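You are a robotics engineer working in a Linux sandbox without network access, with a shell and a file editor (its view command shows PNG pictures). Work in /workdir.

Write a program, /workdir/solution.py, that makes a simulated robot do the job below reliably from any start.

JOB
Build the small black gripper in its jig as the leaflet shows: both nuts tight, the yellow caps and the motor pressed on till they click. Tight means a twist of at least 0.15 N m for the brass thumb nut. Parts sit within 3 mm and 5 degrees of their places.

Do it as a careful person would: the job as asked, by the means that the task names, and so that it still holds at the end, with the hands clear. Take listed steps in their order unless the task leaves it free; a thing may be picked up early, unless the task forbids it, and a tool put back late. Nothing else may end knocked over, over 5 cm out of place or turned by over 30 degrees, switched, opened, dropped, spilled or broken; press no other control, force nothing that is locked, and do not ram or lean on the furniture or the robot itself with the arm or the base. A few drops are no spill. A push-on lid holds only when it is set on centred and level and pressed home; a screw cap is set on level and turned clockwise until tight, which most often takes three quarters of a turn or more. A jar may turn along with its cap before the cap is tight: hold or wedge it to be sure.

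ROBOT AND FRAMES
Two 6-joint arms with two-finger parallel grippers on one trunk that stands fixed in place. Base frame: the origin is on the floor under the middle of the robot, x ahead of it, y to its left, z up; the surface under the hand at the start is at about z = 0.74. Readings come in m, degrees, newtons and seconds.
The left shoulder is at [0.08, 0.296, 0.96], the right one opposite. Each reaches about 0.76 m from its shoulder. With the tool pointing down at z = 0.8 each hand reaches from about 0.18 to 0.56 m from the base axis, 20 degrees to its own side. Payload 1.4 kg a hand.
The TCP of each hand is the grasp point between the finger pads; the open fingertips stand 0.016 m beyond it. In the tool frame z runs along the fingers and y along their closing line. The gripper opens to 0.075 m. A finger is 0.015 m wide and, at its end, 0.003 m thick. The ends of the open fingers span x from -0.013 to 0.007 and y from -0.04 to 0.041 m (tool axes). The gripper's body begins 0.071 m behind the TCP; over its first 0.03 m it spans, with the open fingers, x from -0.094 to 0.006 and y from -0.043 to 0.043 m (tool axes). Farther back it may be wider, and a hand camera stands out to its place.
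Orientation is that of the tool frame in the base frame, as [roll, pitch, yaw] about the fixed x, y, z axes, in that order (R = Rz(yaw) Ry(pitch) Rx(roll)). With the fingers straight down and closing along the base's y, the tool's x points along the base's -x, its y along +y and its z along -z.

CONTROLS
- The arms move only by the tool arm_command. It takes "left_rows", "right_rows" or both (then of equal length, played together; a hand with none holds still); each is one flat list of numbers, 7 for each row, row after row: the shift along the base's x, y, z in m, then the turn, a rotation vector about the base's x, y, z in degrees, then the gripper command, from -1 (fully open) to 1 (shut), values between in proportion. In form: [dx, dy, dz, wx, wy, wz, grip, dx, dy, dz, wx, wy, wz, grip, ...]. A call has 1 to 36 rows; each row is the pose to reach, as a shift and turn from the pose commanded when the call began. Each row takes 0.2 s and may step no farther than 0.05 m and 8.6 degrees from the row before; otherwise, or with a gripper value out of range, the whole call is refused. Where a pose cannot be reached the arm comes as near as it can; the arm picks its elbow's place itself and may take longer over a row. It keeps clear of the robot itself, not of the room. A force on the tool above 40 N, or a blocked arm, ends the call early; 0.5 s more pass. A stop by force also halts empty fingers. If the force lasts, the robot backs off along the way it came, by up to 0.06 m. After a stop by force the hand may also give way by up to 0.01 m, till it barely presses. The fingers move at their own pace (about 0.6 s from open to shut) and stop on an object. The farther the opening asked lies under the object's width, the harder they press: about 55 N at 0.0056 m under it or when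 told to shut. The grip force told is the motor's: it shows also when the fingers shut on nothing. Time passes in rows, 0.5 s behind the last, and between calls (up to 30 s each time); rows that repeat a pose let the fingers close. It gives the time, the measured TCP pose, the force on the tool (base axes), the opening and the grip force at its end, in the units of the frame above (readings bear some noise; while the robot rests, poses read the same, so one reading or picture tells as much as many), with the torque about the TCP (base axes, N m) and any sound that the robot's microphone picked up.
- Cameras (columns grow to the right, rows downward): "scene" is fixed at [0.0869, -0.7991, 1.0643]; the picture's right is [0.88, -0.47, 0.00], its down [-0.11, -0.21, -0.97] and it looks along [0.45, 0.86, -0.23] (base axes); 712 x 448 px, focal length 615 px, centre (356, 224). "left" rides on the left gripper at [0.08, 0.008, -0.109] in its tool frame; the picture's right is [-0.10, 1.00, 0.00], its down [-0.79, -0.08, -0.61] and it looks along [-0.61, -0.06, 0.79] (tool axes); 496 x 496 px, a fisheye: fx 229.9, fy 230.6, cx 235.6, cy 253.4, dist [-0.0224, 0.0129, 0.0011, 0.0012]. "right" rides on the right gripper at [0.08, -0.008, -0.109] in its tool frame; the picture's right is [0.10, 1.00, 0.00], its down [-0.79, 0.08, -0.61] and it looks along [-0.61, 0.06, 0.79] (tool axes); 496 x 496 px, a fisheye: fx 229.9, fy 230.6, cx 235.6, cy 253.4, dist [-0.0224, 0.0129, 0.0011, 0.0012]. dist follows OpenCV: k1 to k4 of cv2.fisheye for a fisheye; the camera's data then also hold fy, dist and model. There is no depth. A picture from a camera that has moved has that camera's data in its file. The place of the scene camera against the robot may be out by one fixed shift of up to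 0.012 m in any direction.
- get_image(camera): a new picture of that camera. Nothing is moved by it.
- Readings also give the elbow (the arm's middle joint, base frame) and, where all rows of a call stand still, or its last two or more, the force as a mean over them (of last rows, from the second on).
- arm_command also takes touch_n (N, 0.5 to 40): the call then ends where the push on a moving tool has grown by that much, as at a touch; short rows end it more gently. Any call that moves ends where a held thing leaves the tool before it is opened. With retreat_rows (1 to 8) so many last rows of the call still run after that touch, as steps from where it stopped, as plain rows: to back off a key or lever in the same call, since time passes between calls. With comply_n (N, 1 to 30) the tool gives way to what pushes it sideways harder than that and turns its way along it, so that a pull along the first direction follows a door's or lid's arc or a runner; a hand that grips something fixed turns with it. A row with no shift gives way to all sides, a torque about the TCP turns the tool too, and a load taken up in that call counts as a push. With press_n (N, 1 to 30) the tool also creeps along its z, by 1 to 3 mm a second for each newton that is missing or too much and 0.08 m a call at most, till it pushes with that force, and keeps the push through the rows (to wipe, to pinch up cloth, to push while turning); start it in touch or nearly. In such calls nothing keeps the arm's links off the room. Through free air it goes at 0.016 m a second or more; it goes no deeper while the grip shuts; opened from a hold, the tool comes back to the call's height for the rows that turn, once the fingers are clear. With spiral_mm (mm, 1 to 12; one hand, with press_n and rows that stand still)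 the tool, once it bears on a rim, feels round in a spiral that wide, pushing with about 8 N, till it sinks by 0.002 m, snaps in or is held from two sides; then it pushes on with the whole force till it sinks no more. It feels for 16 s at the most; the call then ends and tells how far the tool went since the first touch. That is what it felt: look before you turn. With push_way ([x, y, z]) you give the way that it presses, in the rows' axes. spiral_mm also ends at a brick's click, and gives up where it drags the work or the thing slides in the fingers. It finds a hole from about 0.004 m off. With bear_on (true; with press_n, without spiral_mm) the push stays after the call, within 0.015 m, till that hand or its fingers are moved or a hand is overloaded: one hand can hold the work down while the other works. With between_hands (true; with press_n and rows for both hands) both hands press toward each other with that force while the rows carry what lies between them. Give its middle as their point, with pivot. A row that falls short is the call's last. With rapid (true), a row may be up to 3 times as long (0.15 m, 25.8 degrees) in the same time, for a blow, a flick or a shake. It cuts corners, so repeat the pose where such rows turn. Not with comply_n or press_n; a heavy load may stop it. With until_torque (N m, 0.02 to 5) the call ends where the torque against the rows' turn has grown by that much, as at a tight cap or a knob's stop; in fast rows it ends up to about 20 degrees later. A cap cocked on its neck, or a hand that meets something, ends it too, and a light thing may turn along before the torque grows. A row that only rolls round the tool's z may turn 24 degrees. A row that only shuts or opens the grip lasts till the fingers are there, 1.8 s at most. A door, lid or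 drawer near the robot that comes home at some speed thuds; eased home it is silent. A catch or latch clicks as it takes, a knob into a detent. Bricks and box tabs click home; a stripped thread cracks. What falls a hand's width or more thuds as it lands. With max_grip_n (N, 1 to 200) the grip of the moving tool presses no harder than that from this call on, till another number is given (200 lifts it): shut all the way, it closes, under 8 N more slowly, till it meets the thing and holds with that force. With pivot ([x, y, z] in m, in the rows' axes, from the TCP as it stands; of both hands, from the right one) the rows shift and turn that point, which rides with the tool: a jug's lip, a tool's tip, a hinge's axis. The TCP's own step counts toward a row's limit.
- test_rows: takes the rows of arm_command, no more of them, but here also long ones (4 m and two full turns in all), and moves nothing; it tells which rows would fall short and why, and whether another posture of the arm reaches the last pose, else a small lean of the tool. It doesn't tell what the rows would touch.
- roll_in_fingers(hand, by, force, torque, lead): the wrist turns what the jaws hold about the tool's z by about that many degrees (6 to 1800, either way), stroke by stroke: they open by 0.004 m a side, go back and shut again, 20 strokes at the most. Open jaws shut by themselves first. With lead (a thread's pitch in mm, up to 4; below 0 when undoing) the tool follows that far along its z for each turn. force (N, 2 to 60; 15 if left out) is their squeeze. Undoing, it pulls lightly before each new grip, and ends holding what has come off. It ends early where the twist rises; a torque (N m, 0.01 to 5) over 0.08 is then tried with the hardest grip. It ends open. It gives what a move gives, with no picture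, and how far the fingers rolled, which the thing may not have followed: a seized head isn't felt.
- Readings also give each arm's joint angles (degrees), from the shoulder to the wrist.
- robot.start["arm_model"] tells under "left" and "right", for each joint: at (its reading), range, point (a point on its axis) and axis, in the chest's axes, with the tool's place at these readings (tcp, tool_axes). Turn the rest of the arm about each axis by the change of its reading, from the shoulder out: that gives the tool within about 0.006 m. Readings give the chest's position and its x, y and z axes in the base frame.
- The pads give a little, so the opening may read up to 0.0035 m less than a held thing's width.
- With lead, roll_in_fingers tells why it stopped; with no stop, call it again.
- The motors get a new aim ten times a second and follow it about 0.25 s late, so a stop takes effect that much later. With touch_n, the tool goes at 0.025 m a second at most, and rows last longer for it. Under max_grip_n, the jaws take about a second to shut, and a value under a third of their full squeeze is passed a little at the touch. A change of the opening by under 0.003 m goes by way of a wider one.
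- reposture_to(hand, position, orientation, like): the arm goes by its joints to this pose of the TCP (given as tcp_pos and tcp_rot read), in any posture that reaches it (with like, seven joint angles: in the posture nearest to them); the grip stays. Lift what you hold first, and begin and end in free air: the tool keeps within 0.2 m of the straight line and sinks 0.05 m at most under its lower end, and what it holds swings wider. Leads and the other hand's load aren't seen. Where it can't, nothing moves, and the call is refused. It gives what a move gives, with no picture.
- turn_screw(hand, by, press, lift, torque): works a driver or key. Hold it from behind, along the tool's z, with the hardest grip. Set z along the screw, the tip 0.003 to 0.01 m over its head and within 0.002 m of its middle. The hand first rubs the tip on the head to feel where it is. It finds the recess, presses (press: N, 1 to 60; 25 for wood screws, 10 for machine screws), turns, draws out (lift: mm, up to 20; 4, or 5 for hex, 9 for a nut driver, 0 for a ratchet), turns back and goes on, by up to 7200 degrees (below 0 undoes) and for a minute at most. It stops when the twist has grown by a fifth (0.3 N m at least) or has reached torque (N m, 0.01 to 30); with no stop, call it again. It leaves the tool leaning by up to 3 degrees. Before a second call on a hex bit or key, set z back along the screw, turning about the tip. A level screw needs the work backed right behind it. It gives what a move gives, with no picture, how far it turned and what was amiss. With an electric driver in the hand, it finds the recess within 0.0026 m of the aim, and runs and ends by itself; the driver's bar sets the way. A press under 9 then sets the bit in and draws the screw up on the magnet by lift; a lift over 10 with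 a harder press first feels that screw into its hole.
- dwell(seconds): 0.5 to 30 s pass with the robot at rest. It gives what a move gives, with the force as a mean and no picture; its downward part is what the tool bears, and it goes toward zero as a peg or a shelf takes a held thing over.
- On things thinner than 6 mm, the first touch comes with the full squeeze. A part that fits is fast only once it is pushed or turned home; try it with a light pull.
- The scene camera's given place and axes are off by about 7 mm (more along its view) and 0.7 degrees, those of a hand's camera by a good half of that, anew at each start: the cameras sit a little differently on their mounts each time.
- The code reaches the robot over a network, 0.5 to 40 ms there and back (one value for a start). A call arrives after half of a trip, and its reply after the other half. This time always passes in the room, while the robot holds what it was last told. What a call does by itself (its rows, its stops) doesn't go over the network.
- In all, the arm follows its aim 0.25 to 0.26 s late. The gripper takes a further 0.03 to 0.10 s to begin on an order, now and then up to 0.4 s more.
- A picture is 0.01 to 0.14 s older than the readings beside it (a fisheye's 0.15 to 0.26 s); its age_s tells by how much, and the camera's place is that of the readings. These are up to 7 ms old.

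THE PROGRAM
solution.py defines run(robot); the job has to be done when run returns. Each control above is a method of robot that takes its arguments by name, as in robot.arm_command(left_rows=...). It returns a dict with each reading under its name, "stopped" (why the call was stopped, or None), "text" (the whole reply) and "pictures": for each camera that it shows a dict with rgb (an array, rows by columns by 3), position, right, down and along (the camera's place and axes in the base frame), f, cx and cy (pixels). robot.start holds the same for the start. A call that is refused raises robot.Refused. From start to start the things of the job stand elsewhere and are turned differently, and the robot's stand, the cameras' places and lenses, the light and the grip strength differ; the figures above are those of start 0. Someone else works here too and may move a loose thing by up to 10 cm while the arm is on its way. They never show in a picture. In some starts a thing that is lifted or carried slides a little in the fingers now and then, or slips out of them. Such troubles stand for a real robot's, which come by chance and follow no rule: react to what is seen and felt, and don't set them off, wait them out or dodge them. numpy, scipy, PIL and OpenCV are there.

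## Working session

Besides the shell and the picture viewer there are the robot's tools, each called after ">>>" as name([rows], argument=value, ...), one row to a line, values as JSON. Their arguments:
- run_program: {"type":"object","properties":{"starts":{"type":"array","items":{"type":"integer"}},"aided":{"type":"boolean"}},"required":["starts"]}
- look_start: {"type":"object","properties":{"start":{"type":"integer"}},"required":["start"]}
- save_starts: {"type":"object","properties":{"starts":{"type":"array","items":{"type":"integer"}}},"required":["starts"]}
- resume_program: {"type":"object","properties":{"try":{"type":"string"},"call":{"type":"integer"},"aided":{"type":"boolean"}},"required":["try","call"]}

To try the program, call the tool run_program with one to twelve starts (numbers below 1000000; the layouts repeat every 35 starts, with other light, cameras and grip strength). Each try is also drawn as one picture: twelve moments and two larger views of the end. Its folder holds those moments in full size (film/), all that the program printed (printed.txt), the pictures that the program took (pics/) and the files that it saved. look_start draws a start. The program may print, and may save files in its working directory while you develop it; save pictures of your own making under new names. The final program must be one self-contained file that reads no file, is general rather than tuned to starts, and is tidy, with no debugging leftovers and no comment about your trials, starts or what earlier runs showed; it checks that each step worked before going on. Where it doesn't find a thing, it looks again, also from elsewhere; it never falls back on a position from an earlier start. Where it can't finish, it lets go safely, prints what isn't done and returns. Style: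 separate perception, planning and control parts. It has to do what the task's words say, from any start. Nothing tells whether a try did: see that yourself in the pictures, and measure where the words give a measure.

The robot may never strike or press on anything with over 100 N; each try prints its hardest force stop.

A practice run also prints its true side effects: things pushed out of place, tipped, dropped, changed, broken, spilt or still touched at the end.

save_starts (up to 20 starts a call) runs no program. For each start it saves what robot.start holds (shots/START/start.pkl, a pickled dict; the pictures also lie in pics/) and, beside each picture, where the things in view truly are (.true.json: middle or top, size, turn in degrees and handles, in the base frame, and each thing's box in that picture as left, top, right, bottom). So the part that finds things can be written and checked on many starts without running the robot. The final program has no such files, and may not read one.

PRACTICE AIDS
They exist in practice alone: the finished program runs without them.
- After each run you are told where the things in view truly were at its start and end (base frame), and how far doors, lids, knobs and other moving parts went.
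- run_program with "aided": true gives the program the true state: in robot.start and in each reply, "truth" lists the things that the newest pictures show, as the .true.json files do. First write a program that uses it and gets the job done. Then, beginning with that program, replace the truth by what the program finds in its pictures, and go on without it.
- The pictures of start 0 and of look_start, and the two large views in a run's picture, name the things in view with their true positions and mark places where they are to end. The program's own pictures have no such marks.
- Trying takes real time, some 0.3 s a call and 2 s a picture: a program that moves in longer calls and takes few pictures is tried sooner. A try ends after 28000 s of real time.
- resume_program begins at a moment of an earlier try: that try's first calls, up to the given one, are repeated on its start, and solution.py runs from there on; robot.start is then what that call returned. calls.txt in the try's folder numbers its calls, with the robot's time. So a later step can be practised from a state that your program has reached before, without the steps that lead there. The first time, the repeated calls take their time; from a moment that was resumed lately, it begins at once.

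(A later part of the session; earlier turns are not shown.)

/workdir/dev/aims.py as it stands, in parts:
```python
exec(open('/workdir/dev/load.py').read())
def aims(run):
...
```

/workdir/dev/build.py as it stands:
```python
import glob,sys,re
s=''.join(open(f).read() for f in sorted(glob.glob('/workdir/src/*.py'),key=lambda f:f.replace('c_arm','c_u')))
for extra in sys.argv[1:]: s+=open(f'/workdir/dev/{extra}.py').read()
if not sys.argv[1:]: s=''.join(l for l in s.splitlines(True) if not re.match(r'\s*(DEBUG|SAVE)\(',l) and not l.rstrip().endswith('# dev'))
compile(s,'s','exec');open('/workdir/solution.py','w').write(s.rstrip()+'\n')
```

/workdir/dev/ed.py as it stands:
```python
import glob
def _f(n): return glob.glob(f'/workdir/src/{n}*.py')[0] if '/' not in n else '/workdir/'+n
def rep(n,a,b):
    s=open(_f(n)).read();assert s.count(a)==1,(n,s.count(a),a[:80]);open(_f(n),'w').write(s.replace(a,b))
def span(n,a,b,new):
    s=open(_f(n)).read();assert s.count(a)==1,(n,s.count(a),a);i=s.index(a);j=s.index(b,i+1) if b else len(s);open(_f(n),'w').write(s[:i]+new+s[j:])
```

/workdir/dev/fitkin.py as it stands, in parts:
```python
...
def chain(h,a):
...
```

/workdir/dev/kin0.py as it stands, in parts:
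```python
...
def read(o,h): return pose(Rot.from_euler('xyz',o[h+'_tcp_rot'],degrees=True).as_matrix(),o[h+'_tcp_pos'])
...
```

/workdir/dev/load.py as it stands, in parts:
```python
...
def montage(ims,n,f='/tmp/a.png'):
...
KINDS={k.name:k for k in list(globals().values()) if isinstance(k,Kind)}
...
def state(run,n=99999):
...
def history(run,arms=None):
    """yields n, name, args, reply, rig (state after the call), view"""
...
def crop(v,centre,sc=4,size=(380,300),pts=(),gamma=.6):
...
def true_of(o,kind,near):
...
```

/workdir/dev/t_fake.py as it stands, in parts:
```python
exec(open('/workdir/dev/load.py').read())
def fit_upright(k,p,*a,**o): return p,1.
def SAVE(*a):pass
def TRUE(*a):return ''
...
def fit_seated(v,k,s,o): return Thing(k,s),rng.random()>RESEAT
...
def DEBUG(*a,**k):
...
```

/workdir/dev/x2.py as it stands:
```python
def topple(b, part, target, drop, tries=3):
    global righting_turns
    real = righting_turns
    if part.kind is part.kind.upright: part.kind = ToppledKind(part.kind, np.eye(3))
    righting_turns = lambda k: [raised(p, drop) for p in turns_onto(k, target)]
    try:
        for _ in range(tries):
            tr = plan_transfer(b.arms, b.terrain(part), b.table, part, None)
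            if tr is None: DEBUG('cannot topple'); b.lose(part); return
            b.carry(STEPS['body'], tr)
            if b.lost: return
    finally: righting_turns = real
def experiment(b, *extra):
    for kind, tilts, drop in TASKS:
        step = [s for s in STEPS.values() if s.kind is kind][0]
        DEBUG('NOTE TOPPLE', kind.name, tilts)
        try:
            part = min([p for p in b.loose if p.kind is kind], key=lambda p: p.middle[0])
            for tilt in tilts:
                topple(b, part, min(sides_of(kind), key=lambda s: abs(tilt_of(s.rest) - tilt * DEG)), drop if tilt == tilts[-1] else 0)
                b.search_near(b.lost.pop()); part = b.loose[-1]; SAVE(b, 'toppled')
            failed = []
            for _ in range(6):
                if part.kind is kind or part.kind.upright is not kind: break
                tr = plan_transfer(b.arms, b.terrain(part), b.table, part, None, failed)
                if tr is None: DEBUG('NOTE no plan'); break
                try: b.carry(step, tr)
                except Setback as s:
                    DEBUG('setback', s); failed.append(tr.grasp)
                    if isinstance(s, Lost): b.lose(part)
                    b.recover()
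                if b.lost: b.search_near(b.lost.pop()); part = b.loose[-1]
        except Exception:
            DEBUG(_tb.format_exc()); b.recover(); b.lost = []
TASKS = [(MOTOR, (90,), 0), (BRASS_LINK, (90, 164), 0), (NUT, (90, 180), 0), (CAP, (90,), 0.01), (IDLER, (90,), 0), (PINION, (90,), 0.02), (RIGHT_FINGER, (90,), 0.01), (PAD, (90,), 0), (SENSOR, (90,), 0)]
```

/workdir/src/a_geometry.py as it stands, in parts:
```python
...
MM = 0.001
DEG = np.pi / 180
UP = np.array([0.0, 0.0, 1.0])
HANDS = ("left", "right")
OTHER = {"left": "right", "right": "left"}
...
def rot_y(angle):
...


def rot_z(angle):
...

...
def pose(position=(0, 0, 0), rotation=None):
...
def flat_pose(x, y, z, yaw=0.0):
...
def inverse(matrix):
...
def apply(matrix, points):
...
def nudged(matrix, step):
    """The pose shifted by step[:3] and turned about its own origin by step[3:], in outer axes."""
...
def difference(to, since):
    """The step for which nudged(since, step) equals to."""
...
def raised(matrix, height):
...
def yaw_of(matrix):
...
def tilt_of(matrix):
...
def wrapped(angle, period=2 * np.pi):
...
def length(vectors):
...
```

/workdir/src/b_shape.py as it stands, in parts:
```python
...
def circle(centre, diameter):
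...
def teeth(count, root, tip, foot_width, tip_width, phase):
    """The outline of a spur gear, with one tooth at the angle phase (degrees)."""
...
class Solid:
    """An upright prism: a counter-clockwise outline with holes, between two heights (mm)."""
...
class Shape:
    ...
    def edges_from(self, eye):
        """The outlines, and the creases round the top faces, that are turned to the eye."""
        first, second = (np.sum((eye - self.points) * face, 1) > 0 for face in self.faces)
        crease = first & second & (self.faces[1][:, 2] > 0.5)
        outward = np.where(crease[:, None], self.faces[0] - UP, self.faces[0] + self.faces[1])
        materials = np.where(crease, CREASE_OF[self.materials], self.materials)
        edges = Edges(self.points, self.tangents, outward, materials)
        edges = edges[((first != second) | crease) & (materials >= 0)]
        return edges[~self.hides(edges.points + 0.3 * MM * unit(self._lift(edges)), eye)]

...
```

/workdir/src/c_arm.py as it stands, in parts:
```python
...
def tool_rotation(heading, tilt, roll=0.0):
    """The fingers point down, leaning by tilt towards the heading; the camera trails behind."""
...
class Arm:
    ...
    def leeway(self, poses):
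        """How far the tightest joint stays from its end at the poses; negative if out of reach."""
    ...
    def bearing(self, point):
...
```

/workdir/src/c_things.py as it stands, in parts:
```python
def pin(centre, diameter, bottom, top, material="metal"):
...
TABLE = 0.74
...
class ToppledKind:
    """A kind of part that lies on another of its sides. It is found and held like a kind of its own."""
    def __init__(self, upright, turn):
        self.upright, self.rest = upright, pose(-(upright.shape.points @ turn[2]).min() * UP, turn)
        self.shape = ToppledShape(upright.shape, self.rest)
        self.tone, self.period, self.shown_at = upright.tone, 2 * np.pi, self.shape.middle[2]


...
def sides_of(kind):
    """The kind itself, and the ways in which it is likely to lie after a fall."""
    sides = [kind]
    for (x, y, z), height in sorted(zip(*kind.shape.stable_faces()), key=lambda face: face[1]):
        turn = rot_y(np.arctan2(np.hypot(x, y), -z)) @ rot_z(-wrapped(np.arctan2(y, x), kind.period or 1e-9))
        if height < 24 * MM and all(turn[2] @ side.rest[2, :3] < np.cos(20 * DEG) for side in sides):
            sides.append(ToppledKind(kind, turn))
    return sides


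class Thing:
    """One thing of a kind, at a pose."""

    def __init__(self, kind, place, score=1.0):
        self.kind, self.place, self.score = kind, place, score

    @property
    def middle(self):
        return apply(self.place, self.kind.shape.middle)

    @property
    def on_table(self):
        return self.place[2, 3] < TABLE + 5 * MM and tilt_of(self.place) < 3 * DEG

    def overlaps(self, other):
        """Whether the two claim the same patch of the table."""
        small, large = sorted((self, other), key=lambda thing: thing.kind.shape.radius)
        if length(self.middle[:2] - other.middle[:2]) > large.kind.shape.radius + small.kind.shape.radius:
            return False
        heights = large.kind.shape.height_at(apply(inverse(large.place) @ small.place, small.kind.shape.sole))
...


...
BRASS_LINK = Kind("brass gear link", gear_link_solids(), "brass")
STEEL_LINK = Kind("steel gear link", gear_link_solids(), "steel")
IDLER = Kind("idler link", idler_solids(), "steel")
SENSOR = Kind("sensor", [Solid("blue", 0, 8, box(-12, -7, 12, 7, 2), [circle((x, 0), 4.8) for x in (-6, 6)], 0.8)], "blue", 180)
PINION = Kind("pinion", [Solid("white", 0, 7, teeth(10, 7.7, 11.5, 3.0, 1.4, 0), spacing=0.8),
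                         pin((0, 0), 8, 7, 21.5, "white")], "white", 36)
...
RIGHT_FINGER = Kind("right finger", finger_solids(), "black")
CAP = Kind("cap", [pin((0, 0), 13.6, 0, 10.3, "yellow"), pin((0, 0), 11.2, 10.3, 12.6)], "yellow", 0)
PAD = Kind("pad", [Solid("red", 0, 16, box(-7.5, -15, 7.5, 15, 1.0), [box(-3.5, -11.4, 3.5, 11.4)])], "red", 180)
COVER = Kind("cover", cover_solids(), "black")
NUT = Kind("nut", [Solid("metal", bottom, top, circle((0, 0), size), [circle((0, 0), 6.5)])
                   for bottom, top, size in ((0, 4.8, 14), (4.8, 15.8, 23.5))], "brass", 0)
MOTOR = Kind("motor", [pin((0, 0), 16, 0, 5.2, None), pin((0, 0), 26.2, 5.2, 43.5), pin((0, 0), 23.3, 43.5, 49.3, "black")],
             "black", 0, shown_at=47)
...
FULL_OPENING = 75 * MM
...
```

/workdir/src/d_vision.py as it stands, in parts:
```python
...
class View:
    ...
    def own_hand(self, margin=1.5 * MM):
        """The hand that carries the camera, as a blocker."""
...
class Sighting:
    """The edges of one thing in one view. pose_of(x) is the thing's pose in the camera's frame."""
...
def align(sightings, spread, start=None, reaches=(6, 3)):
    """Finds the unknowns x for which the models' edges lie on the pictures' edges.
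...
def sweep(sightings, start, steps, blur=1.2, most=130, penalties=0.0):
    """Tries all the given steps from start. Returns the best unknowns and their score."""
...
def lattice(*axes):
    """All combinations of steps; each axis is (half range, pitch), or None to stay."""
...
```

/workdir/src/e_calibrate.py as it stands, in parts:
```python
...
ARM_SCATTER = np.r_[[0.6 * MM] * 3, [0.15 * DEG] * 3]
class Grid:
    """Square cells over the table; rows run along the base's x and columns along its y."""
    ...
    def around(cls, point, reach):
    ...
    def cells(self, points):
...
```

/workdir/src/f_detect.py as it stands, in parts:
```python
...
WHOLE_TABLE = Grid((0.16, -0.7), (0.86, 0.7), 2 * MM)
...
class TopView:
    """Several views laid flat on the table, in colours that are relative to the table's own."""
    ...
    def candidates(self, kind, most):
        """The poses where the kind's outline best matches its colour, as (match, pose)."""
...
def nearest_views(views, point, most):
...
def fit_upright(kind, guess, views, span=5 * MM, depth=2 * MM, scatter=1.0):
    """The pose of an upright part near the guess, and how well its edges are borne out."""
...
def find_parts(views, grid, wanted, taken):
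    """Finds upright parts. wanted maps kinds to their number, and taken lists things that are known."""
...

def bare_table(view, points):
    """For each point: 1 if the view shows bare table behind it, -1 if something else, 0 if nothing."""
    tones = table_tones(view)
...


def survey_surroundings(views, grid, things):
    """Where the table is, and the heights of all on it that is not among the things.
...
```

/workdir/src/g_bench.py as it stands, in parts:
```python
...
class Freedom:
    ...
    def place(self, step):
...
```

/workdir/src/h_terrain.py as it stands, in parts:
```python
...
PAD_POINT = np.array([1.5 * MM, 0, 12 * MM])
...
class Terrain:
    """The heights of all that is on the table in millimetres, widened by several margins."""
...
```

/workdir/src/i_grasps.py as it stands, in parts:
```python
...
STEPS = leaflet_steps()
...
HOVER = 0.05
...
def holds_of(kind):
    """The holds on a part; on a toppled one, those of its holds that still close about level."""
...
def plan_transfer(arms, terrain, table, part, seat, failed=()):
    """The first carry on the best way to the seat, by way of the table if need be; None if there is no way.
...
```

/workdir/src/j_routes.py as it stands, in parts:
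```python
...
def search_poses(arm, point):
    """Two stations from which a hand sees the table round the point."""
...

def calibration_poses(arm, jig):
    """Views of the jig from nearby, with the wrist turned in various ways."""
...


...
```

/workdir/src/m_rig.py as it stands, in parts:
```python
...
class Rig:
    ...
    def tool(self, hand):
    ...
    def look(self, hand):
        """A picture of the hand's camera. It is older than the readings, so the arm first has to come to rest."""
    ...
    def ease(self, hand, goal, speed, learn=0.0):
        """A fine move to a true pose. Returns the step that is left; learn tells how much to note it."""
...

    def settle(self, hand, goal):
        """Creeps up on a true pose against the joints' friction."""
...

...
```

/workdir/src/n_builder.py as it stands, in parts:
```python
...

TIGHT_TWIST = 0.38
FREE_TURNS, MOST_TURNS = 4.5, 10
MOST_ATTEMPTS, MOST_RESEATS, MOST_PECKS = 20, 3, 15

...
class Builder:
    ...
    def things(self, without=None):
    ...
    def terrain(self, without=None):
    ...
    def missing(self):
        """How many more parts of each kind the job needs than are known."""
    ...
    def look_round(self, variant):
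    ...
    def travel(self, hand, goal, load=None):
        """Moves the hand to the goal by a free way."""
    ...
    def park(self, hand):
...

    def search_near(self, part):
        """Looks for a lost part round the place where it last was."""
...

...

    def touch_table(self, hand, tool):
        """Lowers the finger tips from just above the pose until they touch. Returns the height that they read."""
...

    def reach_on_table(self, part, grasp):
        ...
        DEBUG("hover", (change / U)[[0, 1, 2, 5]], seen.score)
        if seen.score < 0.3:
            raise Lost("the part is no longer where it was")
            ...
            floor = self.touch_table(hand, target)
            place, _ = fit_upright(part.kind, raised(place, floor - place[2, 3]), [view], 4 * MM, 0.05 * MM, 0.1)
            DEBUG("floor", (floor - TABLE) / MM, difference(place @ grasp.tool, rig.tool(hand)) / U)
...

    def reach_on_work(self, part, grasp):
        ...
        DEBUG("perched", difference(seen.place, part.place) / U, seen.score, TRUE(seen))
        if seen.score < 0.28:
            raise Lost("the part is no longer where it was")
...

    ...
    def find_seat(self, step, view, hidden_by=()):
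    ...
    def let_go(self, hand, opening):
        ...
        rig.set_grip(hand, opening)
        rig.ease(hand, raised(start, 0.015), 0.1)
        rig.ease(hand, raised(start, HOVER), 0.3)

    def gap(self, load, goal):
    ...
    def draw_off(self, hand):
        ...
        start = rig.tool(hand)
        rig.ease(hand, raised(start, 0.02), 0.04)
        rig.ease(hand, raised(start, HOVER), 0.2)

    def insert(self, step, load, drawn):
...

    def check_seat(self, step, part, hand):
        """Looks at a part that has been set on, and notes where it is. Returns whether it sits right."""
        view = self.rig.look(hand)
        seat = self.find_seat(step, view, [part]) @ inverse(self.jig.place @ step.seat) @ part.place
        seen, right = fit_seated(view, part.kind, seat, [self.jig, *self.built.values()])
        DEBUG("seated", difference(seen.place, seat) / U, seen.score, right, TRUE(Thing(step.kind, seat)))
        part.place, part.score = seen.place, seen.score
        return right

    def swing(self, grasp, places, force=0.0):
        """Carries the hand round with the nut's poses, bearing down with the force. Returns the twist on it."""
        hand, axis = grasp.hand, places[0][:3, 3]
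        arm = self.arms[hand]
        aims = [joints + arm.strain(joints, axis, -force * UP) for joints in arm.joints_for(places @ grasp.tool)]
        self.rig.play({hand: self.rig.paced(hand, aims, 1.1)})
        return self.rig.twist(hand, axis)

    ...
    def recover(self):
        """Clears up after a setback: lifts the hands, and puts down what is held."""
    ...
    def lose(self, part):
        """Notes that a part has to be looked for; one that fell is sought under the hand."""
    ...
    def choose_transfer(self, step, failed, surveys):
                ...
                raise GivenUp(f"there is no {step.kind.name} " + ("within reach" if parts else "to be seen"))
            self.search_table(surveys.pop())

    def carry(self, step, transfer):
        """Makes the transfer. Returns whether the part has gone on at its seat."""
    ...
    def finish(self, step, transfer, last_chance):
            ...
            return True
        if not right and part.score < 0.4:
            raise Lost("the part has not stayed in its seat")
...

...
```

```bash
cd /workdir && dev/lg 030_start87 | grep -v "touch\|floor\|SAVED\| set " | sed -e 's/array//g; s/np.float64//g; s/[(),]//g; s/shut \([0-9.]*\) .*\] \([.0-9]*\) TRUE.*/shut \1 \2/' | cut -c1-120; grep -c Traceback runs/030_start87/log.txt
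```

```text
 45 resumed /workdir/runs/028_start87/state0045.pkl .50
 45 NOTE TOPPLE motor 90
 45 == body left 26.60 10.00 False 3.63
 49 hover [1.1 -.7 1.0 -10.5] .59
 58 shut 25.80 [.7 0 -.1 0 0 0] [-.1 -.1 1.8 .3 -.8 0] .53 
 66 == body left 26.60 -30.00 False 2.62
 69 hover [.1 -1.0 1.2 7.6] .68
 77 shut 25.50 [.1 0 .2 0 -.2 0] [-.8 0 .1 .2 .2 0] .70 
 79 [t=128] stopped in row 1 left hand: the held thing left the tool; the commanded pose is now the measured one
 79 Traceback most recent call last:
 86 NOTE TOPPLE brass gear link 90 164
 86 == body left 34.50 -30.00 False 2.62
 89 hover [-.8 -1.5 -.2 -.1] .65
 96 shut 33.90 .71
112 search [[288.9 -64.4 756.2] .67 [-.3 -1.0 0] 'TRUE [1.1 -3.6 -3.2 -89.1 90.0]']
113 cannot topple
119 search [[288.6 -64.9 757.0] .65 [-.3 -1.0 0] 'TRUE [1.4 -3.1 -4.0 -89.2 90.0]']
120 == left gear link right 5.80 10.00 False 3.63
123 hover [.1 -.5 -.4 0] .65
130 shut 4.80 .78
138 == left gear link right 5.80 -30.00 False 2.62
141 hover [-1.5 -1.1 -.8 -.8] .73
148 shut 4.80 .66
162 search [[284.2 -54.6 750.8] .64 [0 0 1.0] 'TRUE [1.8 -4.4 1.2 -.5 0]']
162 NOTE TOPPLE nut 90 180
162 == body right 23.50 17.00 False 3.69
165 hover [-1.1 -1.4 -.7 1.8] .71
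173 shut 22.50 .83
181 == body right 23.50 -30.00 False 2.62
184 hover [.2 -.3 -.4 -2.7] .77
192 shut 22.80 .77
207 search [[598.6 -311.9 745.3] .62 [0 0 1.0] 'TRUE [-213.6 478.9 5.7 -90.0 90.0]' [383.2 168.4 751.6] .69 [-1.0 0 0] '
208 == body left 23.50 10.00 False 4.28
211 hover [0 -.1 -.5 .3] .74
220 shut 21.30 .84
228 == body left 23.50 -37.00 False 3.28
231 hover [-.6 .2 -.1 -.3] .85
239 shut 21.00 .81
254 search [[598.6 -311.9 745.3] .62 [0 0 1.0] 'TRUE [-322.6 333.9 2.7 172.0 180.0]' [273.1 26.1 746.8] .7 [0 0 1.0] 'TR
255 NOTE TOPPLE cap 90
255 == body left 13.60 10.00 False 3.63
258 hover [-.7 .1 .2 8.0] .62
267 shut 12.60 .59
275 == body left 13.60 -30.00 False 2.62
278 hover [-.6 1.3 .9 .9] .48
286 shut 12.60 .45
300 search [[530.5 443.6 745.9] .71 [0 0 1.0] 'TRUE [1.5 -1.6 .1 -20.0 0]' [535.8 -290.1 744.2] .7 [0 0 1.0] 'TRUE [.2 -
301 == left idler cap left 13.60 10.00 False 4.28
304 hover [.9 -.1 -.3 -4.7] .62
313 shut .00
317 setback the fingers missed the part
326 search [[530.5 443.6 745.9] .71 [0 0 1.0] 'TRUE [1.5 -1.6 .1 -20.0 0]' [535.8 -290.1 744.2] .7 [0 0 1.0] 'TRUE [.2 -
326 == left idler cap right 13.60 10.00 False 4.28
330 hover [-.6 2.1 -.5 .9] .48
339 shut 12.90 .45
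347 == left idler cap right 13.60 -37.00 False 3.28
350 hover [2.9 -1.0 0 2.7] .54
358 shut 12.60 .51
373 search [[530.5 443.6 745.9] .71 [0 0 1.0] 'TRUE [1.5 -1.6 .1 -20.0 0]' [535.8 -290.1 744.2] .7 [0 0 1.0] 'TRUE [.2 -
373 == left idler cap left 13.60 10.00 False 4.28
376 hover [1.1 .2 .2 13.8] .49
383 shut 12.60 .46
392 == left idler cap left 13.60 -37.00 False 3.28
395 hover [-3.7 2.0 .3 -1.1] .74
402 shut 12.60 .55
416 search [[530.5 443.6 745.9] .71 [0 0 1.0] 'TRUE [1.5 -1.6 .1 -20.0 0]' [535.8 -290.1 744.2] .7 [0 0 1.0] 'TRUE [.2 -
416 == left idler cap right 13.60 10.00 False 4.28
420 hover [.8 2.3 -.2 6.1] .71
428 shut 12.60 .63
436 NOTE TOPPLE idler link 90
436 == body right 5.80 30.00 False 3.99
439 hover [-1.2 -1.0 -.2 .4] .69
445 shut 4.50 .65
453 == body left 5.80 -30.00 False 2.62
457 hover [1.1 -.7 -.3 .9] .86
463 shut 4.50 .90
477 search [[656.7 173.9 751.2] .61 [0 0 1.0] 'TRUE [1.3 -.9 .8 .2 0]' [334.0 64.5 746.3] .61 [0 -1.0 0] 'TRUE [1.0 6.5 
478 == left idler link left 5.80 10.00 False 3.63
481 hover [-.2 .6 -.2 -.5] .43
487 shut .00
491 setback the fingers missed the part
500 search [[656.7 173.9 751.2] .61 [0 0 1.0] 'TRUE [1.3 -.9 .8 .2 0]' [337.4 56.7 746.5] .61 [0 1.0 0] 'TRUE [1.6 14.3 
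500 == left idler link left 5.80 10.00 False 3.63
503 hover [.3 -.2 -.8 -1.2] .46
512 shut .00
516 setback the fingers missed the part
525 search [[656.7 173.9 751.2] .61 [0 0 1.0] 'TRUE [1.3 -.9 .8 .2 0]' [336.8 75.2 745.7] .62 [0 1.0 0] 'TRUE [1.2 -1.2 
525 == left idler link right 5.80 10.00 False 3.63
529 hover [.3 2.8 -.6 1.1] .52
537 shut 4.50 .52
545 == left idler link left 5.80 -30.00 False 2.62
549 hover [1.3 -3.7 -.1 -.6] .77
557 shut 4.50 .76
571 search [[656.7 173.9 751.2] .61 [0 0 1.0] 'TRUE [1.3 -.9 .8 .2 0]' [331.8 77.0 750.7] .72 [0 0 1.0] 'TRUE [1.2 -1.0 
571 NOTE TOPPLE pinion 90
571 == body left 8.00 35.00 False 1.82
574 hover [-.8 .6 -.2 .6] .52
585 shut 7.50 .42
599 search [[398.1 182.1 752.0] .52 [-.9 -.3 -.4] 'TRUE [.9 -1.1 -3.0 123.8 119.0]']
600 == pinion left 22.50 -10.00 False 1.37
603 hover [-1.0 .4 -.1 -.4] .48
613 shut 21.90 .46
627 search [[376.7 165.2 751.5] .48 [-.9 -.3 -.4] 'TRUE [.3 -2.2 -2.5 179.4 119.0]']
627 == pinion left 22.50 10.00 False 1.00
630 hover [-.9 .4 .6 22.5] .46
630 setback the part lies otherwise than it did
633 == pinion left 22.50 .00 False 1.07
636 hover [-.7 1.8 -.1 -15.1] .35
644 shut 22.20 .22
658 search [[394.5 96.1 750.6] .49 [0 0 1.0] 'TRUE [1.5 -2.1 .4 -.6 0]']
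658 NOTE TOPPLE right finger 90
658 cannot topple
665 search [[451.1 -115.1 750.9] .75 [0 0 1.0] 'TRUE [.9 -3.9 2.1 .2 0]']
666 NOTE TOPPLE pad 90
666 == body right 30.00 10.00 False 4.53
669 hover [-.1 -.2 -1.2 .1] .72
680 shut 29.10 .52
688 == body right 30.00 -37.00 False 3.52
691 hover [1.8 1.0 -.2 -2.4] .85
698 shut 29.10 .78
713 search [[659.2 347.8 747.3] .4 [0 0 1.0] 'TRUE [-.2 -1.8 .7 .5 0]' [392.5 32.7 746.6] .62 [-1.0 0 0] 'TRUE [.5 -1.7 
714 == left pad left 30.00 10.00 False 4.28
717 hover [.4 -.2 -1.1 -.3] .63
728 shut 29.40 .42
736 == left pad left 30.00 -37.00 False 3.28
739 hover [-5.1 1.9 -.1 .2] .88
747 shut 29.10 .72
761 search [[659.2 347.8 747.3] .4 [0 0 1.0] '' [386.4 36.3 747.4] .63 [0 0 1.0] '']
761 NOTE TOPPLE sensor 90
761 == body left 14.00 10.00 False 3.63
764 hover [-.4 -.1 -.7 -.9] .74
771 shut 13.50 [.4 0 0 0 -.3 0] [1.2 -.3 -.4 -.1 -.2 .2] .55 
779 == body left 14.00 -30.00 False 2.62
782 hover [-.8 3.2 .1 -.2] .70
789 shut 13.50 [.1 0 .2 0 -.6 0] [-.5 .1 0 0 -.7 .2] .45 
803 search [[378.4 171.5 751.6] .81 [-1.0 0 0] '']
804 == sensor left 14.00 10.00 False 4.28
807 hover [.2 -.9 -.9 .9] .62
816 shut 13.50 [1.4 0 1.0 0 -.1 0] [1.0 0 .5 0 -.8 .1] .38 
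824 == sensor left 14.00 -37.00 False 3.28
827 hover [-1.2 -.2 -.1 .2] .90
838 shut 13.50 [-.2 0 .6 0 0 0] [-.8 0 .5 0 1.3 .3] .80 
853 search [[355.6 -48.9 742.9] .66 [0 0 1.0] '']
1
```

```bash
cd /workdir && cat > /tmp/v.py <<'E'
exec(open('/workdir/dev/load.py').read())
want={252:(NUT,(273,26)),254:(NUT,(273,26)),211:(NUT,(383,168)),165:(NUT,None),300:(CAP,0),304:(CAP,None),330:(CAP,None),350:(CAP,None),376:(CAP,None),395:(CAP,None),420:(CAP,None),258:(CAP,None),278:(CAP,None),477:(IDLER,(334,64)),481:(IDLER,None),503:(IDLER,None),529:(IDLER,None),603:(PINION,None),630:(PINION,None),717:(PAD,None),807:(SENSOR,None),827:(SENSOR,None),853:(SENSOR,(355,-49)),764:(SENSOR,None)}
ims=[];lastm=None
for n,name,k,o,rig,v in history('030_start87'):
    if v is None: continue
    m=true_of(o,MOTOR,np.zeros(3))
    if m and m!=lastm: print(n,m);lastm=m
    if n in want:
        kind,at=want[n]
        c=np.r_[np.array(at)*MM,.747] if at else np.r_[apply(rig.tool(k['camera']),PAD_POINT)[:2],.747]
        if at==0: c=np.array(min((t for t in o['truth'] if 'cap' in t['name']),key=lambda t:-t['tilt'])['centre'])
        t=true_of(o,kind,c)
        ims.append(cv2.putText(crop(v,c,4,(250,220),gamma=.8),'%d %s'%(n,t and (t['tilt'],t['yaw'])),(3,14),0,.5,(0,0,0),1))
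montage(ims,6)
E
python /tmp/v.py
```

```text
(no output)
```

View /tmp/a.png

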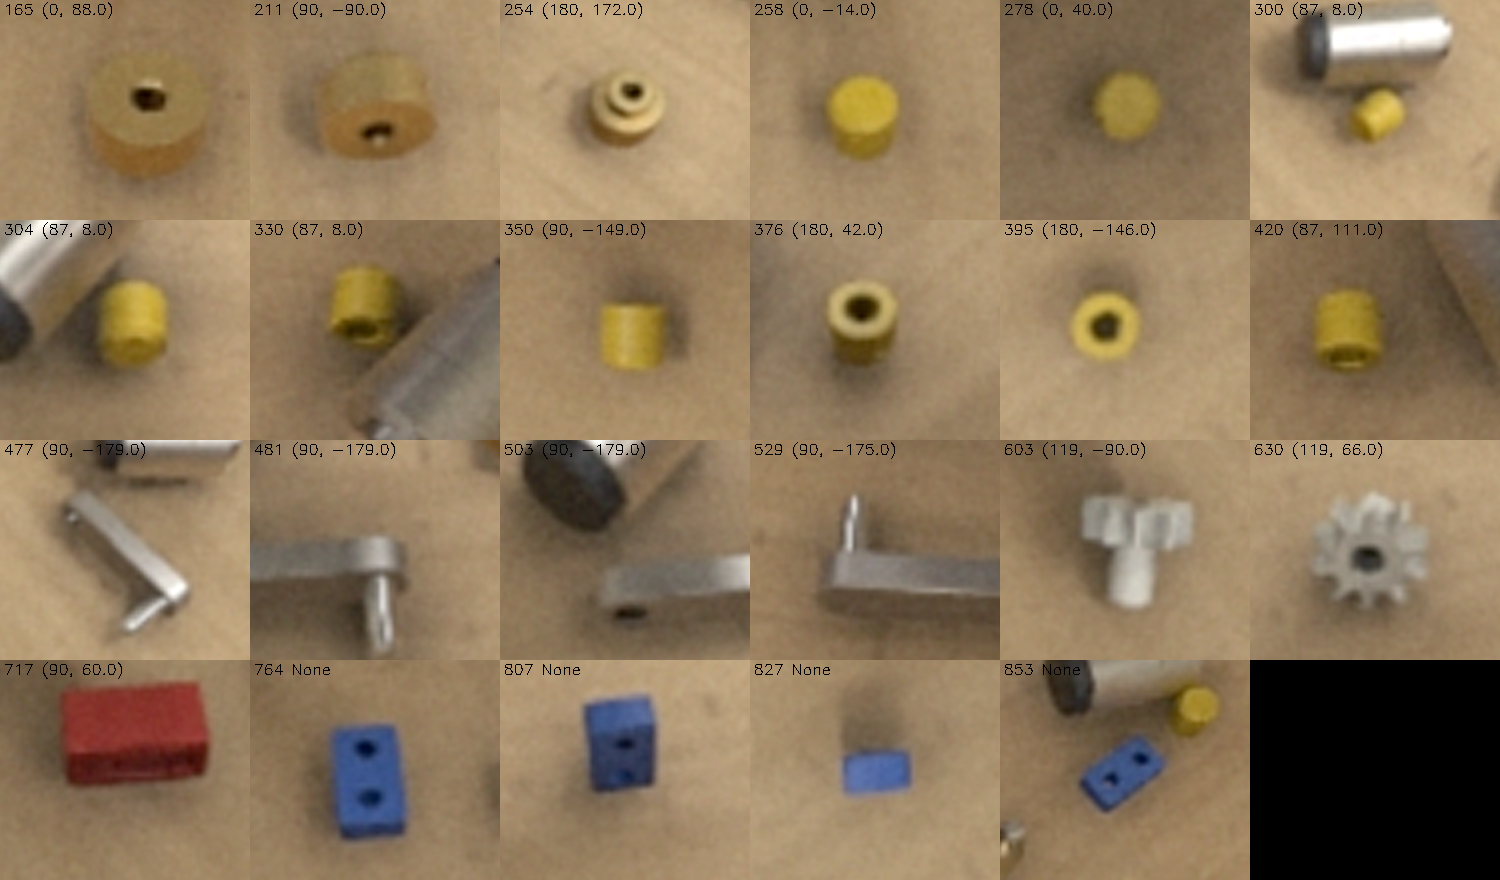

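```bash
cd /workdir && python - <<'E'
exec(open('/workdir/dev/ed.py').read())
rep('b_','''creases round the top faces''','''creases round the level faces''')
rep('b_','(self.faces[1][:, 2] > 0.5)','(abs(self.faces[1][:, 2]) > 0.5)')
rep('b_','self.faces[0] - UP, self','self.faces[0] - self.faces[1], self')
rep('c_things','''[pin((0, 0), 13.6, 0, 10.3, "yellow"), pin((0, 0), 11.2, 10.3, 12.6)], "yellow", 0)''','''[Solid("yellow", 0, 10.3, circle((0, 0), 13.6), [circle((0, 0), 6.5)], 0.8),
                   pin((0, 0), 11.2, 10.3, 12.6)], "yellow", 0)''')
rep('c_things','''teeth(10, 7.7, 11.5, 3.0, 1.4, 0), spacing=0.8)''','''teeth(10, 7.7, 11.5, 3.0, 1.4, 0), [circle((0, 0), 6)], 0.8)''')
E
cat > /tmp/v.py <<'E'
exec(open('/workdir/dev/load.py').read())
import re
run='030_start87';kind=None;cases=[]
for l in open(f'runs/{run}/log.txt'):
    w=l.split()
    if 'TOPPLE' in l: kind=KINDS[l.split('TOPPLE ')[1].split(' (')[0]]
    if len(w)>1 and w[1]=='search':
        m=re.findall(r'\(array\(\[([^\]]*)\]\), np',l)[-1];cases.append((int(w[0]),kind,np.array(m.split(','),float)*MM))
V={n:(v,o) for n,name,k,o,rig,v in history(run) if v is not None}
out=[]
for n,kind,m in cases:
    ns=sorted(k for k in V if k<=n)[-2:];nx=min([k for k in V if k>n] or [n])
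    t=true_of(V[n][1],kind,m)
    out.append((n,kind.name,m,[V[k][0] for k in ns],V[nx][0],t))
pickle.dump(out,open('/tmp/fallen.pkl','wb'))
b=state(run,300)
for n,k,m,views,nx,t in out:
    f=find_parts(views,Grid.around(np.array([.33,0]),.15),dict.fromkeys(sides_of(MOTOR),1),[x for x in b.things() if x.kind.upright is not MOTOR])
    print(n,[(p.middle,round(p.score,2),round(tilt_of(p.kind.rest)/DEG)) for p in f])
E
python /tmp/v.py
```

```text
112 [(array([ 0.4 , -0.11,  0.76]), np.float64(0.2), 0)]
119 [(array([ 0.4 , -0.11,  0.76]), np.float64(0.19), 0)]
162 [(array([ 0.4 , -0.11,  0.76]), np.float64(0.18), 0)]
207 [(array([0.19, 0.1 , 0.75]), np.float64(0.2), 90)]
254 [(array([0.18, 0.13, 0.75]), np.float64(0.25), 90), (array([ 0.39, -0.07,  0.76]), np.float64(0.15), 0)]
300 [(array([0.18, 0.08, 0.76]), np.float64(0.18), 90)]
326 [(array([0.18, 0.1 , 0.75]), np.float64(0.19), 90)]
373 [(array([0.18, 0.09, 0.76]), np.float64(0.19), 90)]
416 [(array([0.18, 0.1 , 0.75]), np.float64(0.17), 90)]
477 [(array([0.18, 0.09, 0.75]), np.float64(0.18), 90)]
500 [(array([0.18, 0.12, 0.75]), np.float64(0.2), 90), (array([0.18, 0.06, 0.77]), np.float64(0.15), 0)]
525 [(array([0.18, 0.11, 0.75]), np.float64(0.19), 90)]
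571 [(array([0.18, 0.13, 0.76]), np.float64(0.21), 90)]
599 [(array([0.19, 0.12, 0.75]), np.float64(0.23), 90), (array([0.36, 0.05, 0.76]), np.float64(0.15), 0)]
627 [(array([0.19, 0.12, 0.75]), np.float64(0.2), 90), (array([0.36, 0.05, 0.76]), np.float64(0.17), 0)]
658 [(array([0.19, 0.05, 0.75]), np.float64(0.21), 90)]
665 []
713 [(array([0.19, 0.04, 0.75]), np.float64(0.22), 90)]
761 [(array([0.19, 0.04, 0.75]), np.float64(0.2), 90)]
803 [(array([0.19, 0.13, 0.75]), np.float64(0.21), 90)]
853 [(array([ 0.18, -0.03,  0.75]), np.float64(0.18), 90)]
```

```bash
cd /workdir && python - <<'E'
exec(open('/workdir/dev/ed.py').read())
rep('c_things','''        self.tone, self.period, self.shown_at = upright.tone, 2 * np.pi, self.shape.middle[2]
''','''        self.tone = "steel" if upright is MOTOR else upright.tone
        self.period, self.shown_at = 2 * np.pi, self.shape.middle[2]
''')
E
cat > /tmp/v.py <<'E'
exec(open('/workdir/dev/load.py').read())
out=pickle.load(open('/tmp/fallen.pkl','rb'))
b=state('030_start87',300)
for n,k,m,views,nx,t in out[::2]:
    f=find_parts(views,Grid.around(np.array([.35,0]),.15),dict.fromkeys(sides_of(MOTOR),1),[x for x in b.things() if x.kind.upright is not MOTOR])
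    print(n,[(p.middle,round(p.score,2),round(tilt_of(p.kind.rest)/DEG)) for p in f])
_ms=mean_support
def mean_support(S):
    global tot
    tot=np.array([(s.share.sum()*s.support,s.share.sum()) for s in S]).sum(0);return _ms(S)
R=[]
for n,k,m,views,nx,t in out+[(n,'motor',np.array([.38,-.05,.75]),v,nx,None) for n,k,m,v,nx,t in out[4:7]]:
    kind=KINDS[k];fits=[]
    for i,side in enumerate(sides_of(kind)):
        for yaw in np.arange(0, side.period or 1e-6, 20 * DEG):
            guess = flat_pose(*m[:2], TABLE, yaw) @ pose(-side.shape.middle * (1, 1, 0))
            p,s=fit_upright(side, guess, views, 12 * MM, MM);fits.append((i,p,s,*tot))
    R.append((n,k,fits))
    def show(key):
        F=sorted(fits,key=key,reverse=True);a=F[0];S=sides_of(kind)
        c=next(f for f in F if f[0]!=a[0] or abs(wrapped(yaw_of(f[1])-yaw_of(a[1]),S[a[0]].period or 1e-3))>.5)
        return ' '.join('%d/%d y%d %.2f %d'%(f[0],round(tilt_of(S[f[0]].rest)/DEG),yaw_of(f[1])/DEG,f[2],f[3]-.3*f[4]) for f in (a,c))
    print(n,k[:6],t and t['tilt'],'|',show(lambda f:f[2]),'|',show(lambda f:f[3]-.3*f[4]))
pickle.dump(R,open('/tmp/fits.pkl','wb'))
E
python /tmp/v.py
```

```text
112 [(array([0.35, 0.04, 0.75]), np.float64(0.44), 90), (array([ 0.4 , -0.11,  0.76]), np.float64(0.2), 0)]
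162 [(array([0.36, 0.04, 0.75]), np.float64(0.44), 90), (array([ 0.4 , -0.11,  0.76]), np.float64(0.18), 0)]
254 [(array([0.35, 0.03, 0.75]), np.float64(0.46), 90), (array([ 0.39, -0.07,  0.76]), np.float64(0.15), 0)]
326 [(array([0.36, 0.03, 0.75]), np.float64(0.51), 90)]
416 [(array([0.36, 0.03, 0.75]), np.float64(0.55), 90)]
500 [(array([0.35, 0.02, 0.75]), np.float64(0.42), 90)]
571 [(array([0.39, 0.01, 0.75]), np.float64(0.44), 90)]
627 [(array([0.36, 0.05, 0.76]), np.float64(0.17), 0)]
665 [(array([0.39, 0.01, 0.75]), np.float64(0.61), 90), (array([0.49, 0.14, 0.76]), np.float64(0.19), 0)]
761 []
853 [(array([0.48, 0.14, 0.76]), np.float64(0.21), 0)]
112 brass  90 | 2/90 y61 0.64 88 4/123 y-126 0.42 22 | 2/90 y61 0.64 88 3/90 y55 0.39 23
119 brass  90 | 2/90 y61 0.64 88 4/123 y-136 0.41 19 | 2/90 y61 0.64 88 3/90 y-120 0.40 27
162 brass  0 | 0/0 y15 0.64 101 1/164 y2 0.49 52 | 0/0 y15 0.64 101 1/164 y2 0.49 52
207 nut 90 | 3/90 y179 0.70 30 3/90 y0 0.54 18 | 3/90 y179 0.70 30 2/45 y162 0.50 20
254 nut 180 | 0/0 y0 0.70 35 1/180 y118 0.66 37 | 1/180 y118 0.66 37 1/180 y82 0.65 36
300 cap 87 | 1/90 y-87 0.51 17 1/90 y72 0.50 17 | 1/90 y72 0.50 17 2/180 y99 0.48 17
326 cap 87 | 1/90 y-99 0.54 19 1/90 y75 0.51 19 | 0/0 y0 0.50 23 2/180 y-92 0.50 20
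373 cap 180 | 2/180 y126 0.74 44 2/180 y-120 0.74 44 | 2/180 y-120 0.74 44 2/180 y126 0.74 44
416 cap 87 | 1/90 y16 0.55 20 1/90 y-145 0.50 15 | 1/90 y16 0.55 20 1/90 y-145 0.50 15
477 idler  90 | 1/90 y-88 0.61 41 1/90 y90 0.59 48 | 1/90 y90 0.59 48 1/90 y-88 0.61 41
500 idler  90 | 1/90 y-88 0.65 47 1/90 y90 0.60 50 | 1/90 y90 0.60 50 1/90 y-88 0.65 47
525 idler  90 | 1/90 y94 0.62 55 1/90 y-84 0.62 43 | 1/90 y94 0.62 55 1/90 y-84 0.62 43
571 idler  0 | 0/0 y-1 0.72 72 0/0 y178 0.68 65 | 0/0 y-1 0.72 72 0/0 y178 0.68 65
599 pinion 119 | 1/116 y146 0.52 37 2/116 y146 0.52 36 | 1/116 y146 0.52 37 2/116 y146 0.52 36
627 pinion 119 | 3/90 y-130 0.38 13 1/116 y-110 0.37 11 | 3/90 y-130 0.38 13 1/116 y-110 0.37 11
658 pinion 0 | 0/0 y21 0.49 39 1/116 y5 0.38 16 | 0/0 y21 0.49 39 1/116 y5 0.38 16
665 right  0 | 0/0 y12 0.75 85 2/111 y41 0.40 17 | 0/0 y12 0.75 85 2/111 y41 0.40 17
713 pad 90 | 1/90 y149 0.59 36 1/90 y-29 0.59 36 | 1/90 y149 0.59 36 1/90 y-29 0.59 36
761 pad None | 1/90 y-90 0.66 36 1/90 y89 0.64 41 | 2/180 y-90 0.63 44 2/180 y89 0.63 44
803 sensor None | 3/90 y-92 0.78 37 3/90 y87 0.76 48 | 3/90 y87 0.76 48 3/90 y-92 0.78 37
853 sensor None | 1/180 y0 0.69 52 1/180 y-179 0.68 52 | 1/180 y0 0.69 52 1/180 y-179 0.68 52
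254 motor None | 0/0 y0 0.25 -6 1/90 y121 0.23 -10 | 0/0 y0 0.25 -6 1/90 y-87 0.22 -9
300 motor None | 1/90 y96 0.24 -10 1/90 y-49 0.23 -9 | 1/90 y-49 0.23 -9 1/90 y96 0.24 -10
326 motor None | 1/90 y60 0.23 -10 1/90 y96 0.22 -12 | 1/90 y60 0.23 -10 1/90 y-44 0.22 -10
```

```bash
cd /workdir && cat > /tmp/e.py <<'E'
exec(open('/workdir/dev/ed.py').read())
span('c_things','''class Thing:''','''    @property
    def middle''','''class Thing:
    """One thing of a kind, at a pose. A fit tells the extent of its edges in sight, and scores how well they show."""

    def __init__(self, kind, place, score=1.0, extent=0.0):
        self.kind, self.place, self.score, self.extent = kind, place, score, extent

''')
rep('c_things','''        if height < 24 * MM and all(turn[2] @ side.rest[2, :3] < np.cos(20 * DEG) for side in sides):''',
'''        same_upside_down = z > 0.99 and kind in (PAD, SENSOR)
        if height < 24 * MM and not same_upside_down and all(turn[2] @ side.rest[2, :3] < np.cos(20 * DEG) for side in sides):''')
span('f_','''def fit_upright(''','''def bare_table(''','''def fit_level(kind, guess, views, span=5 * MM, depth=2 * MM, scatter=1.0):
    """A part that rests on the table near the guess, as the views show it."""
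    def sighting(view, i):
        return Sighting(view, kind.shape, lambda x: inverse(view.camera) @ nudged(guess, np.r_[x[:3] + x[i:i + 3], 0, 0, x[3]]),
                        [view.own_hand()])

    sightings = [sighting(view, 4 + 3 * i) for i, view in enumerate(views)]
    turn = min(kind.period / 2, 0.8 * span / kind.shape.radius)
    steps = lattice((span, span / 4), (span, span / 4), None, (turn, turn / 3) if turn else None)
    start, _ = sweep(sightings, np.zeros(4 + 3 * len(views)), np.pad(steps, ((0, 0), (0, 3 * len(views)))))
    x, _ = align(sightings, [span, span, depth, turn + 1e-6] + [scatter * ARM_SCATTER[0]] * 3 * len(views), start, (4, 3))
    extent = sum(sighting.share.sum() for sighting in sightings)
    return Thing(kind, nudged(guess, np.r_[x[:3], 0, 0, x[3]]), mean_support(sightings), extent)


def fit_either_way(kind, guess, views, **options):
    """As fit_level, but an idler link is also tried end for end, for only its pin tells the ends apart."""
    guesses = [guess, guess @ flat_pose(*2 * kind.shape.middle[:2], 0, np.pi)] if kind is IDLER else [guess]
    return max((fit_level(kind, guess, views, **options) for guess in guesses), key=lambda part: part.score)


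def fit_any_side(part, views):
    """The part on that side, and in that pose, which explains the most edges in the views."""
    kind = part.kind.upright
    fits = [fit_level(side, flat_pose(*part.middle[:2], TABLE, yaw) @ pose(-side.shape.middle * (1, 1, 0)), views, 12 * MM, MM)
            for side in sides_of(kind) for yaw in np.arange(0, side.period or 1e-6, 20 * DEG)]
    return max(fits, key=lambda fit: (fit.score - 0.3) * fit.extent * (1.1 if fit.kind is kind else 1))


def find_parts(views, grid, wanted, taken):
    """Finds parts on the table, the best first. wanted maps kinds to their number, and taken lists things that are known."""
    flat, found = TopView(views, grid), []
    for kind, count in wanted.items():
        top_view = flat if kind.shown_at < 20 * MM else TopView(views, grid, kind.shown_at)
        for match, guess in top_view.candidates(kind, 2 * count + 3 if kind.period > np.pi else count + 3):
            closest = nearest_views(views, apply(guess, kind.shape.middle), 3)
            if closest and not any(thing.overlaps(Thing(kind, guess)) for thing in taken):
                found.append(fit_either_way(kind, guess, closest, scatter=2.0))
                found[-1].score *= match
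    chosen = []
    for part in sorted(found, key=lambda part: -part.score):
        if part.score > 0.15 and sum(other.kind is part.kind for other in chosen) < wanted[part.kind] \\
                and not any(other.overlaps(part) for other in chosen):
            chosen.append(part)
    return chosen


def find_again(part, view, taken, depth):
    """A part on the table as one close view shows it. It may have been moved."""
    seen = fit_either_way(part.kind, part.place, [view], depth=depth)
    if seen.score < 0.55:
        for found in find_parts([view], Grid.around(part.middle, 0.16), {part.kind: 1}, taken):
            rival = fit_level(part.kind, found.place, [view], depth=depth)
            if rival.score > max(seen.score + 0.1, 0.45):
                return rival
    return seen


''')
rep('n_','''            place, _ = fit_upright(part.kind, raised(place, floor - place[2, 3]), [view], 4 * MM, 0.05 * MM, 0.1)''',
'''            place = fit_level(part.kind, raised(place, floor - place[2, 3]), [view], 4 * MM, 0.05 * MM, 0.1).place''')
rep('j_','''def calibration_poses(''','''def close_up_poses(arm, point):
    """Poses from which a hand sees the point from nearby, from either side as far as the arm allows."""
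    poses = []
    for side in (-1, 1):
        tools = np.array([pose(point + 0.06 * UP, tool_rotation(arm.bearing(point) + side * turn * DEG, tilt * DEG))
                          for turn, tilt in ((65, 12), (45, 22), (35, 35), (25, 45))])
        poses += list(tools[arm.leeway(tools) > 8 * DEG][:1])
    return poses


def calibration_poses(''')
span('n_','''    def search_near(self, part):''','''    def touch_table(''','''    def look_from(self, hand, tools):
        """Yields a view from each of the poses to which there is a free way."""
        self.park(OTHER[hand])
        self.rig.grip[hand] = FULL_OPENING
        for tool in tools:
            try:
                self.travel(hand, tool)
            except Setback:
                continue
            yield self.rig.look(hand)

    def nearest_hand(self, point):
        return min(HANDS, key=lambda hand: length(point - self.arms[hand].base))

    def search_views(self, kind, views, grid):
        """Seeks in the views a part that may lie on any of its sides, and makes sure of it from nearby."""
        for found in find_parts(views, grid, dict.fromkeys(sides_of(kind), 1), self.things()):
            if self.table[Terrain.COARSE.cells(found.middle)]:
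                hand = self.nearest_hand(found.middle)
                close_ups = list(self.look_from(hand, close_up_poses(self.arms[hand], found.middle)))
                part = fit_any_side(found, nearest_views(views + close_ups, found.middle, 3) or views[:1])
                DEBUG("search", found.score, part.middle / MM, part.score, part.kind.rest[2, :3], TRUE(part))
                if part.score > 0.33:
                    self.loose.append(part)
                    return

    def search_near(self, part):
        """Looks for a lost part round the place where it last was."""
        hand = self.nearest_hand(part.middle)
        views = list(self.look_from(hand, search_poses(self.arms[hand], part.middle)))
        self.search_views(part.kind.upright, views, Grid.around(part.middle, 0.2))

    def search_table(self, variant, kind):
        """Looks for all loose parts anew, and with special care for one of the kind."""
        for hand in HANDS:
            self.park(hand)
        views, self.loose = self.look_round(variant), []
        self.loose = find_parts(views, WHOLE_TABLE, self.missing(), self.things())
        self.table, self.surroundings = survey_surroundings(views, Terrain.COARSE, self.things())
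        if not any(part.kind is kind and part.score > 0.3 for part in self.loose):
            self.loose = [part for part in self.loose if part.kind is not kind]
            self.search_views(kind, views, WHOLE_TABLE)
            self.table, self.surroundings = survey_surroundings(views, Terrain.COARSE, self.things())
        DEBUG("NOTE", "resurvey", len(self.missing()))

''')
rep('n_','self.search_table(surveys.pop())','self.search_table(surveys.pop(), step.kind)')
span('n_','''    def check_seat(''','''    def swing(''','''    def check_seat(self, step, part, hand):
        """Looks at a part that has been set on, and notes where it is. Returns whether it sits right.

        Where it does not show, it is looked at from other sides too.
        """
        turn = inverse(self.jig.place @ step.seat) @ part.place
        for view in itertools.chain([self.rig.look(hand)], self.look_from(hand, close_up_poses(self.arms[hand], part.middle))):
            seat = self.find_seat(step, view, [part]) @ turn
            seen, right = fit_seated(view, part.kind, seat, [self.jig, *self.built.values()])
            DEBUG("seated", difference(seen.place, seat) / U, seen.score, right, TRUE(Thing(step.kind, seat)))
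            if right or seen.score > CLEAR_SCORE:
                break
        part.place, part.score = seen.place, seen.score
        return right

''')
rep('n_','if not right and part.score < 0.4:','if not right and part.score <= CLEAR_SCORE:')
rep('n_','TIGHT_TWIST = 0.38\n','TIGHT_TWIST = 0.38\nFAINT_SCORE, CLEAR_SCORE = 0.3, 0.4\n')
rep('n_','if seen.score < 0.3:','if seen.score < FAINT_SCORE:')
rep('n_','if seen.score < 0.28:','if seen.score < FAINT_SCORE:')
rep('n_','''        rig.ease(hand, raised(start, 0.02), 0.04)
        rig.ease(hand, raised(start, HOVER), 0.2)
''','''        rig.lift(hand, start, 0.02, 0.04)
        rig.lift(hand, start, HOVER, 0.2)
''')
rep('n_','''        rig.ease(hand, raised(start, 0.015), 0.1)
        rig.ease(hand, raised(start, HOVER), 0.3)
''','''        rig.lift(hand, start, 0.015, 0.1)
        rig.lift(hand, start, HOVER, 0.3)
''')
rep('m_','''    def settle(self''','''    def lift(self, hand, start, height, speed):
        """Goes straight up from the start by the height, or as far as the arm reaches."""
        tools = np.array([raised(start, share * height) for share in (0.25, 0.5, 0.75, 1)])
        for tool in tools[self.arms[hand].leeway(tools) > 0][-1:]:
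            self.ease(hand, tool, speed)

    def settle(self''')
rep('dev/t_fake.py','def fit_upright(k,p,*a,**o): return p,1.','def fit_level(k,p,*a,**o): return Thing(k,p)')
E
python /tmp/e.py; grep -n "fit_upright" src/*.py dev/*.py; python dev/t_fake.py 0.1 0.1 028_start83 028_start86 028_start78
```

```text
dev/t_det.py:10:        if p.kind in(CAP,PAD,SENSOR,COVER,LEFT_FINGER,RIGHT_FINGER,BODY) and p.score>.4: R.append(np.r_[p.middle[:2],(fit_upright(p.kind,p.place,nearest_views(views,p.middle,7),3*MM,0.01)[0][2,3]-TABLE)*1000])
028_start83:   right pad right 30.0 52.0 False 13.5; sim 1069 cpu 8
028_start86: sim 1048 cpu 5
028_start78: sim 951 cpu 5
```

```bash
cd /workdir && cat > /tmp/e.py <<'E'
exec(open('/workdir/dev/ed.py').read())
rep('n_','''        self.table, self.surroundings = survey_surroundings(views, Terrain.COARSE, self.things())
        if not any(part.kind is kind and part.score > 0.3 for part in self.loose):
            self.loose = [part for part in self.loose if part.kind is not kind]
            self.search_views(kind, views, WHOLE_TABLE)
            self.table,''','''        if not any(part.kind is kind and part.score > FAINT_SCORE for part in self.loose):
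            self.loose = [part for part in self.loose if part.kind is not kind]
            self.search_views(kind, views, WHOLE_TABLE)
        self.table,''')
span('dev/x2.py','def topple','def experiment','''def topple(b, part, angle, drop, tries=4):
    global righting_turns
    real = righting_turns
    if part.kind is part.kind.upright: part.kind = ToppledKind(part.kind, np.eye(3))
    def turns(kind):
        poses = []
        for heading in {hold[1] for hold in holds_of(kind)}:
            turn = rot_y(angle * DEG) @ rot_z(-heading * DEG)
            if (turn @ kind.rest[:3, 2])[2] < kind.rest[2, 2] - .1 and (kind.upright.period < 4 or abs(np.sin(heading * DEG)) > .85):
                poses.append(pose(np.r_[-turn[:2] @ kind.shape.middle, drop + 2 * MM - (kind.shape.points @ turn[2]).min()], turn))
        return poses
    righting_turns = turns
    try:
        for _ in range(tries):
            tr = plan_transfer(b.arms, b.terrain(part), b.table, part, None)
            if tr is None: DEBUG('cannot topple'); break
            try: b.carry(STEPS['body'], tr)
            except Setback as s:
                DEBUG('setback', s)
                if isinstance(s, Lost): b.lose(part)
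                b.recover()
            if b.lost: return
        b.lose(part)
    finally: righting_turns = real
''')
rep('dev/x2.py','''topple(b, part, min(sides_of(kind), key=lambda s: abs(tilt_of(s.rest) - tilt * DEG)), drop if tilt == tilts[-1] else 0)''','''topple(b, part, tilt, drop if tilt == tilts[-1] else 0)''')
span('dev/x2.py','TASKS = [',None,'''TASKS = [(MOTOR, (60,), 0.02), (STEEL_LINK, (87, 55), 0.02), (NUT, (87, 86), 0), (BRASS_LINK, (110,), 0.05), (CAP, (87,), 0.01), (COVER, (40,), 0.03)]
''')
E
python /tmp/e.py; python dev/build.py x2 harness; dev/lg 028_start78 | grep -m1 SAVED
```

```text
 45 SAVED survey t=69
```

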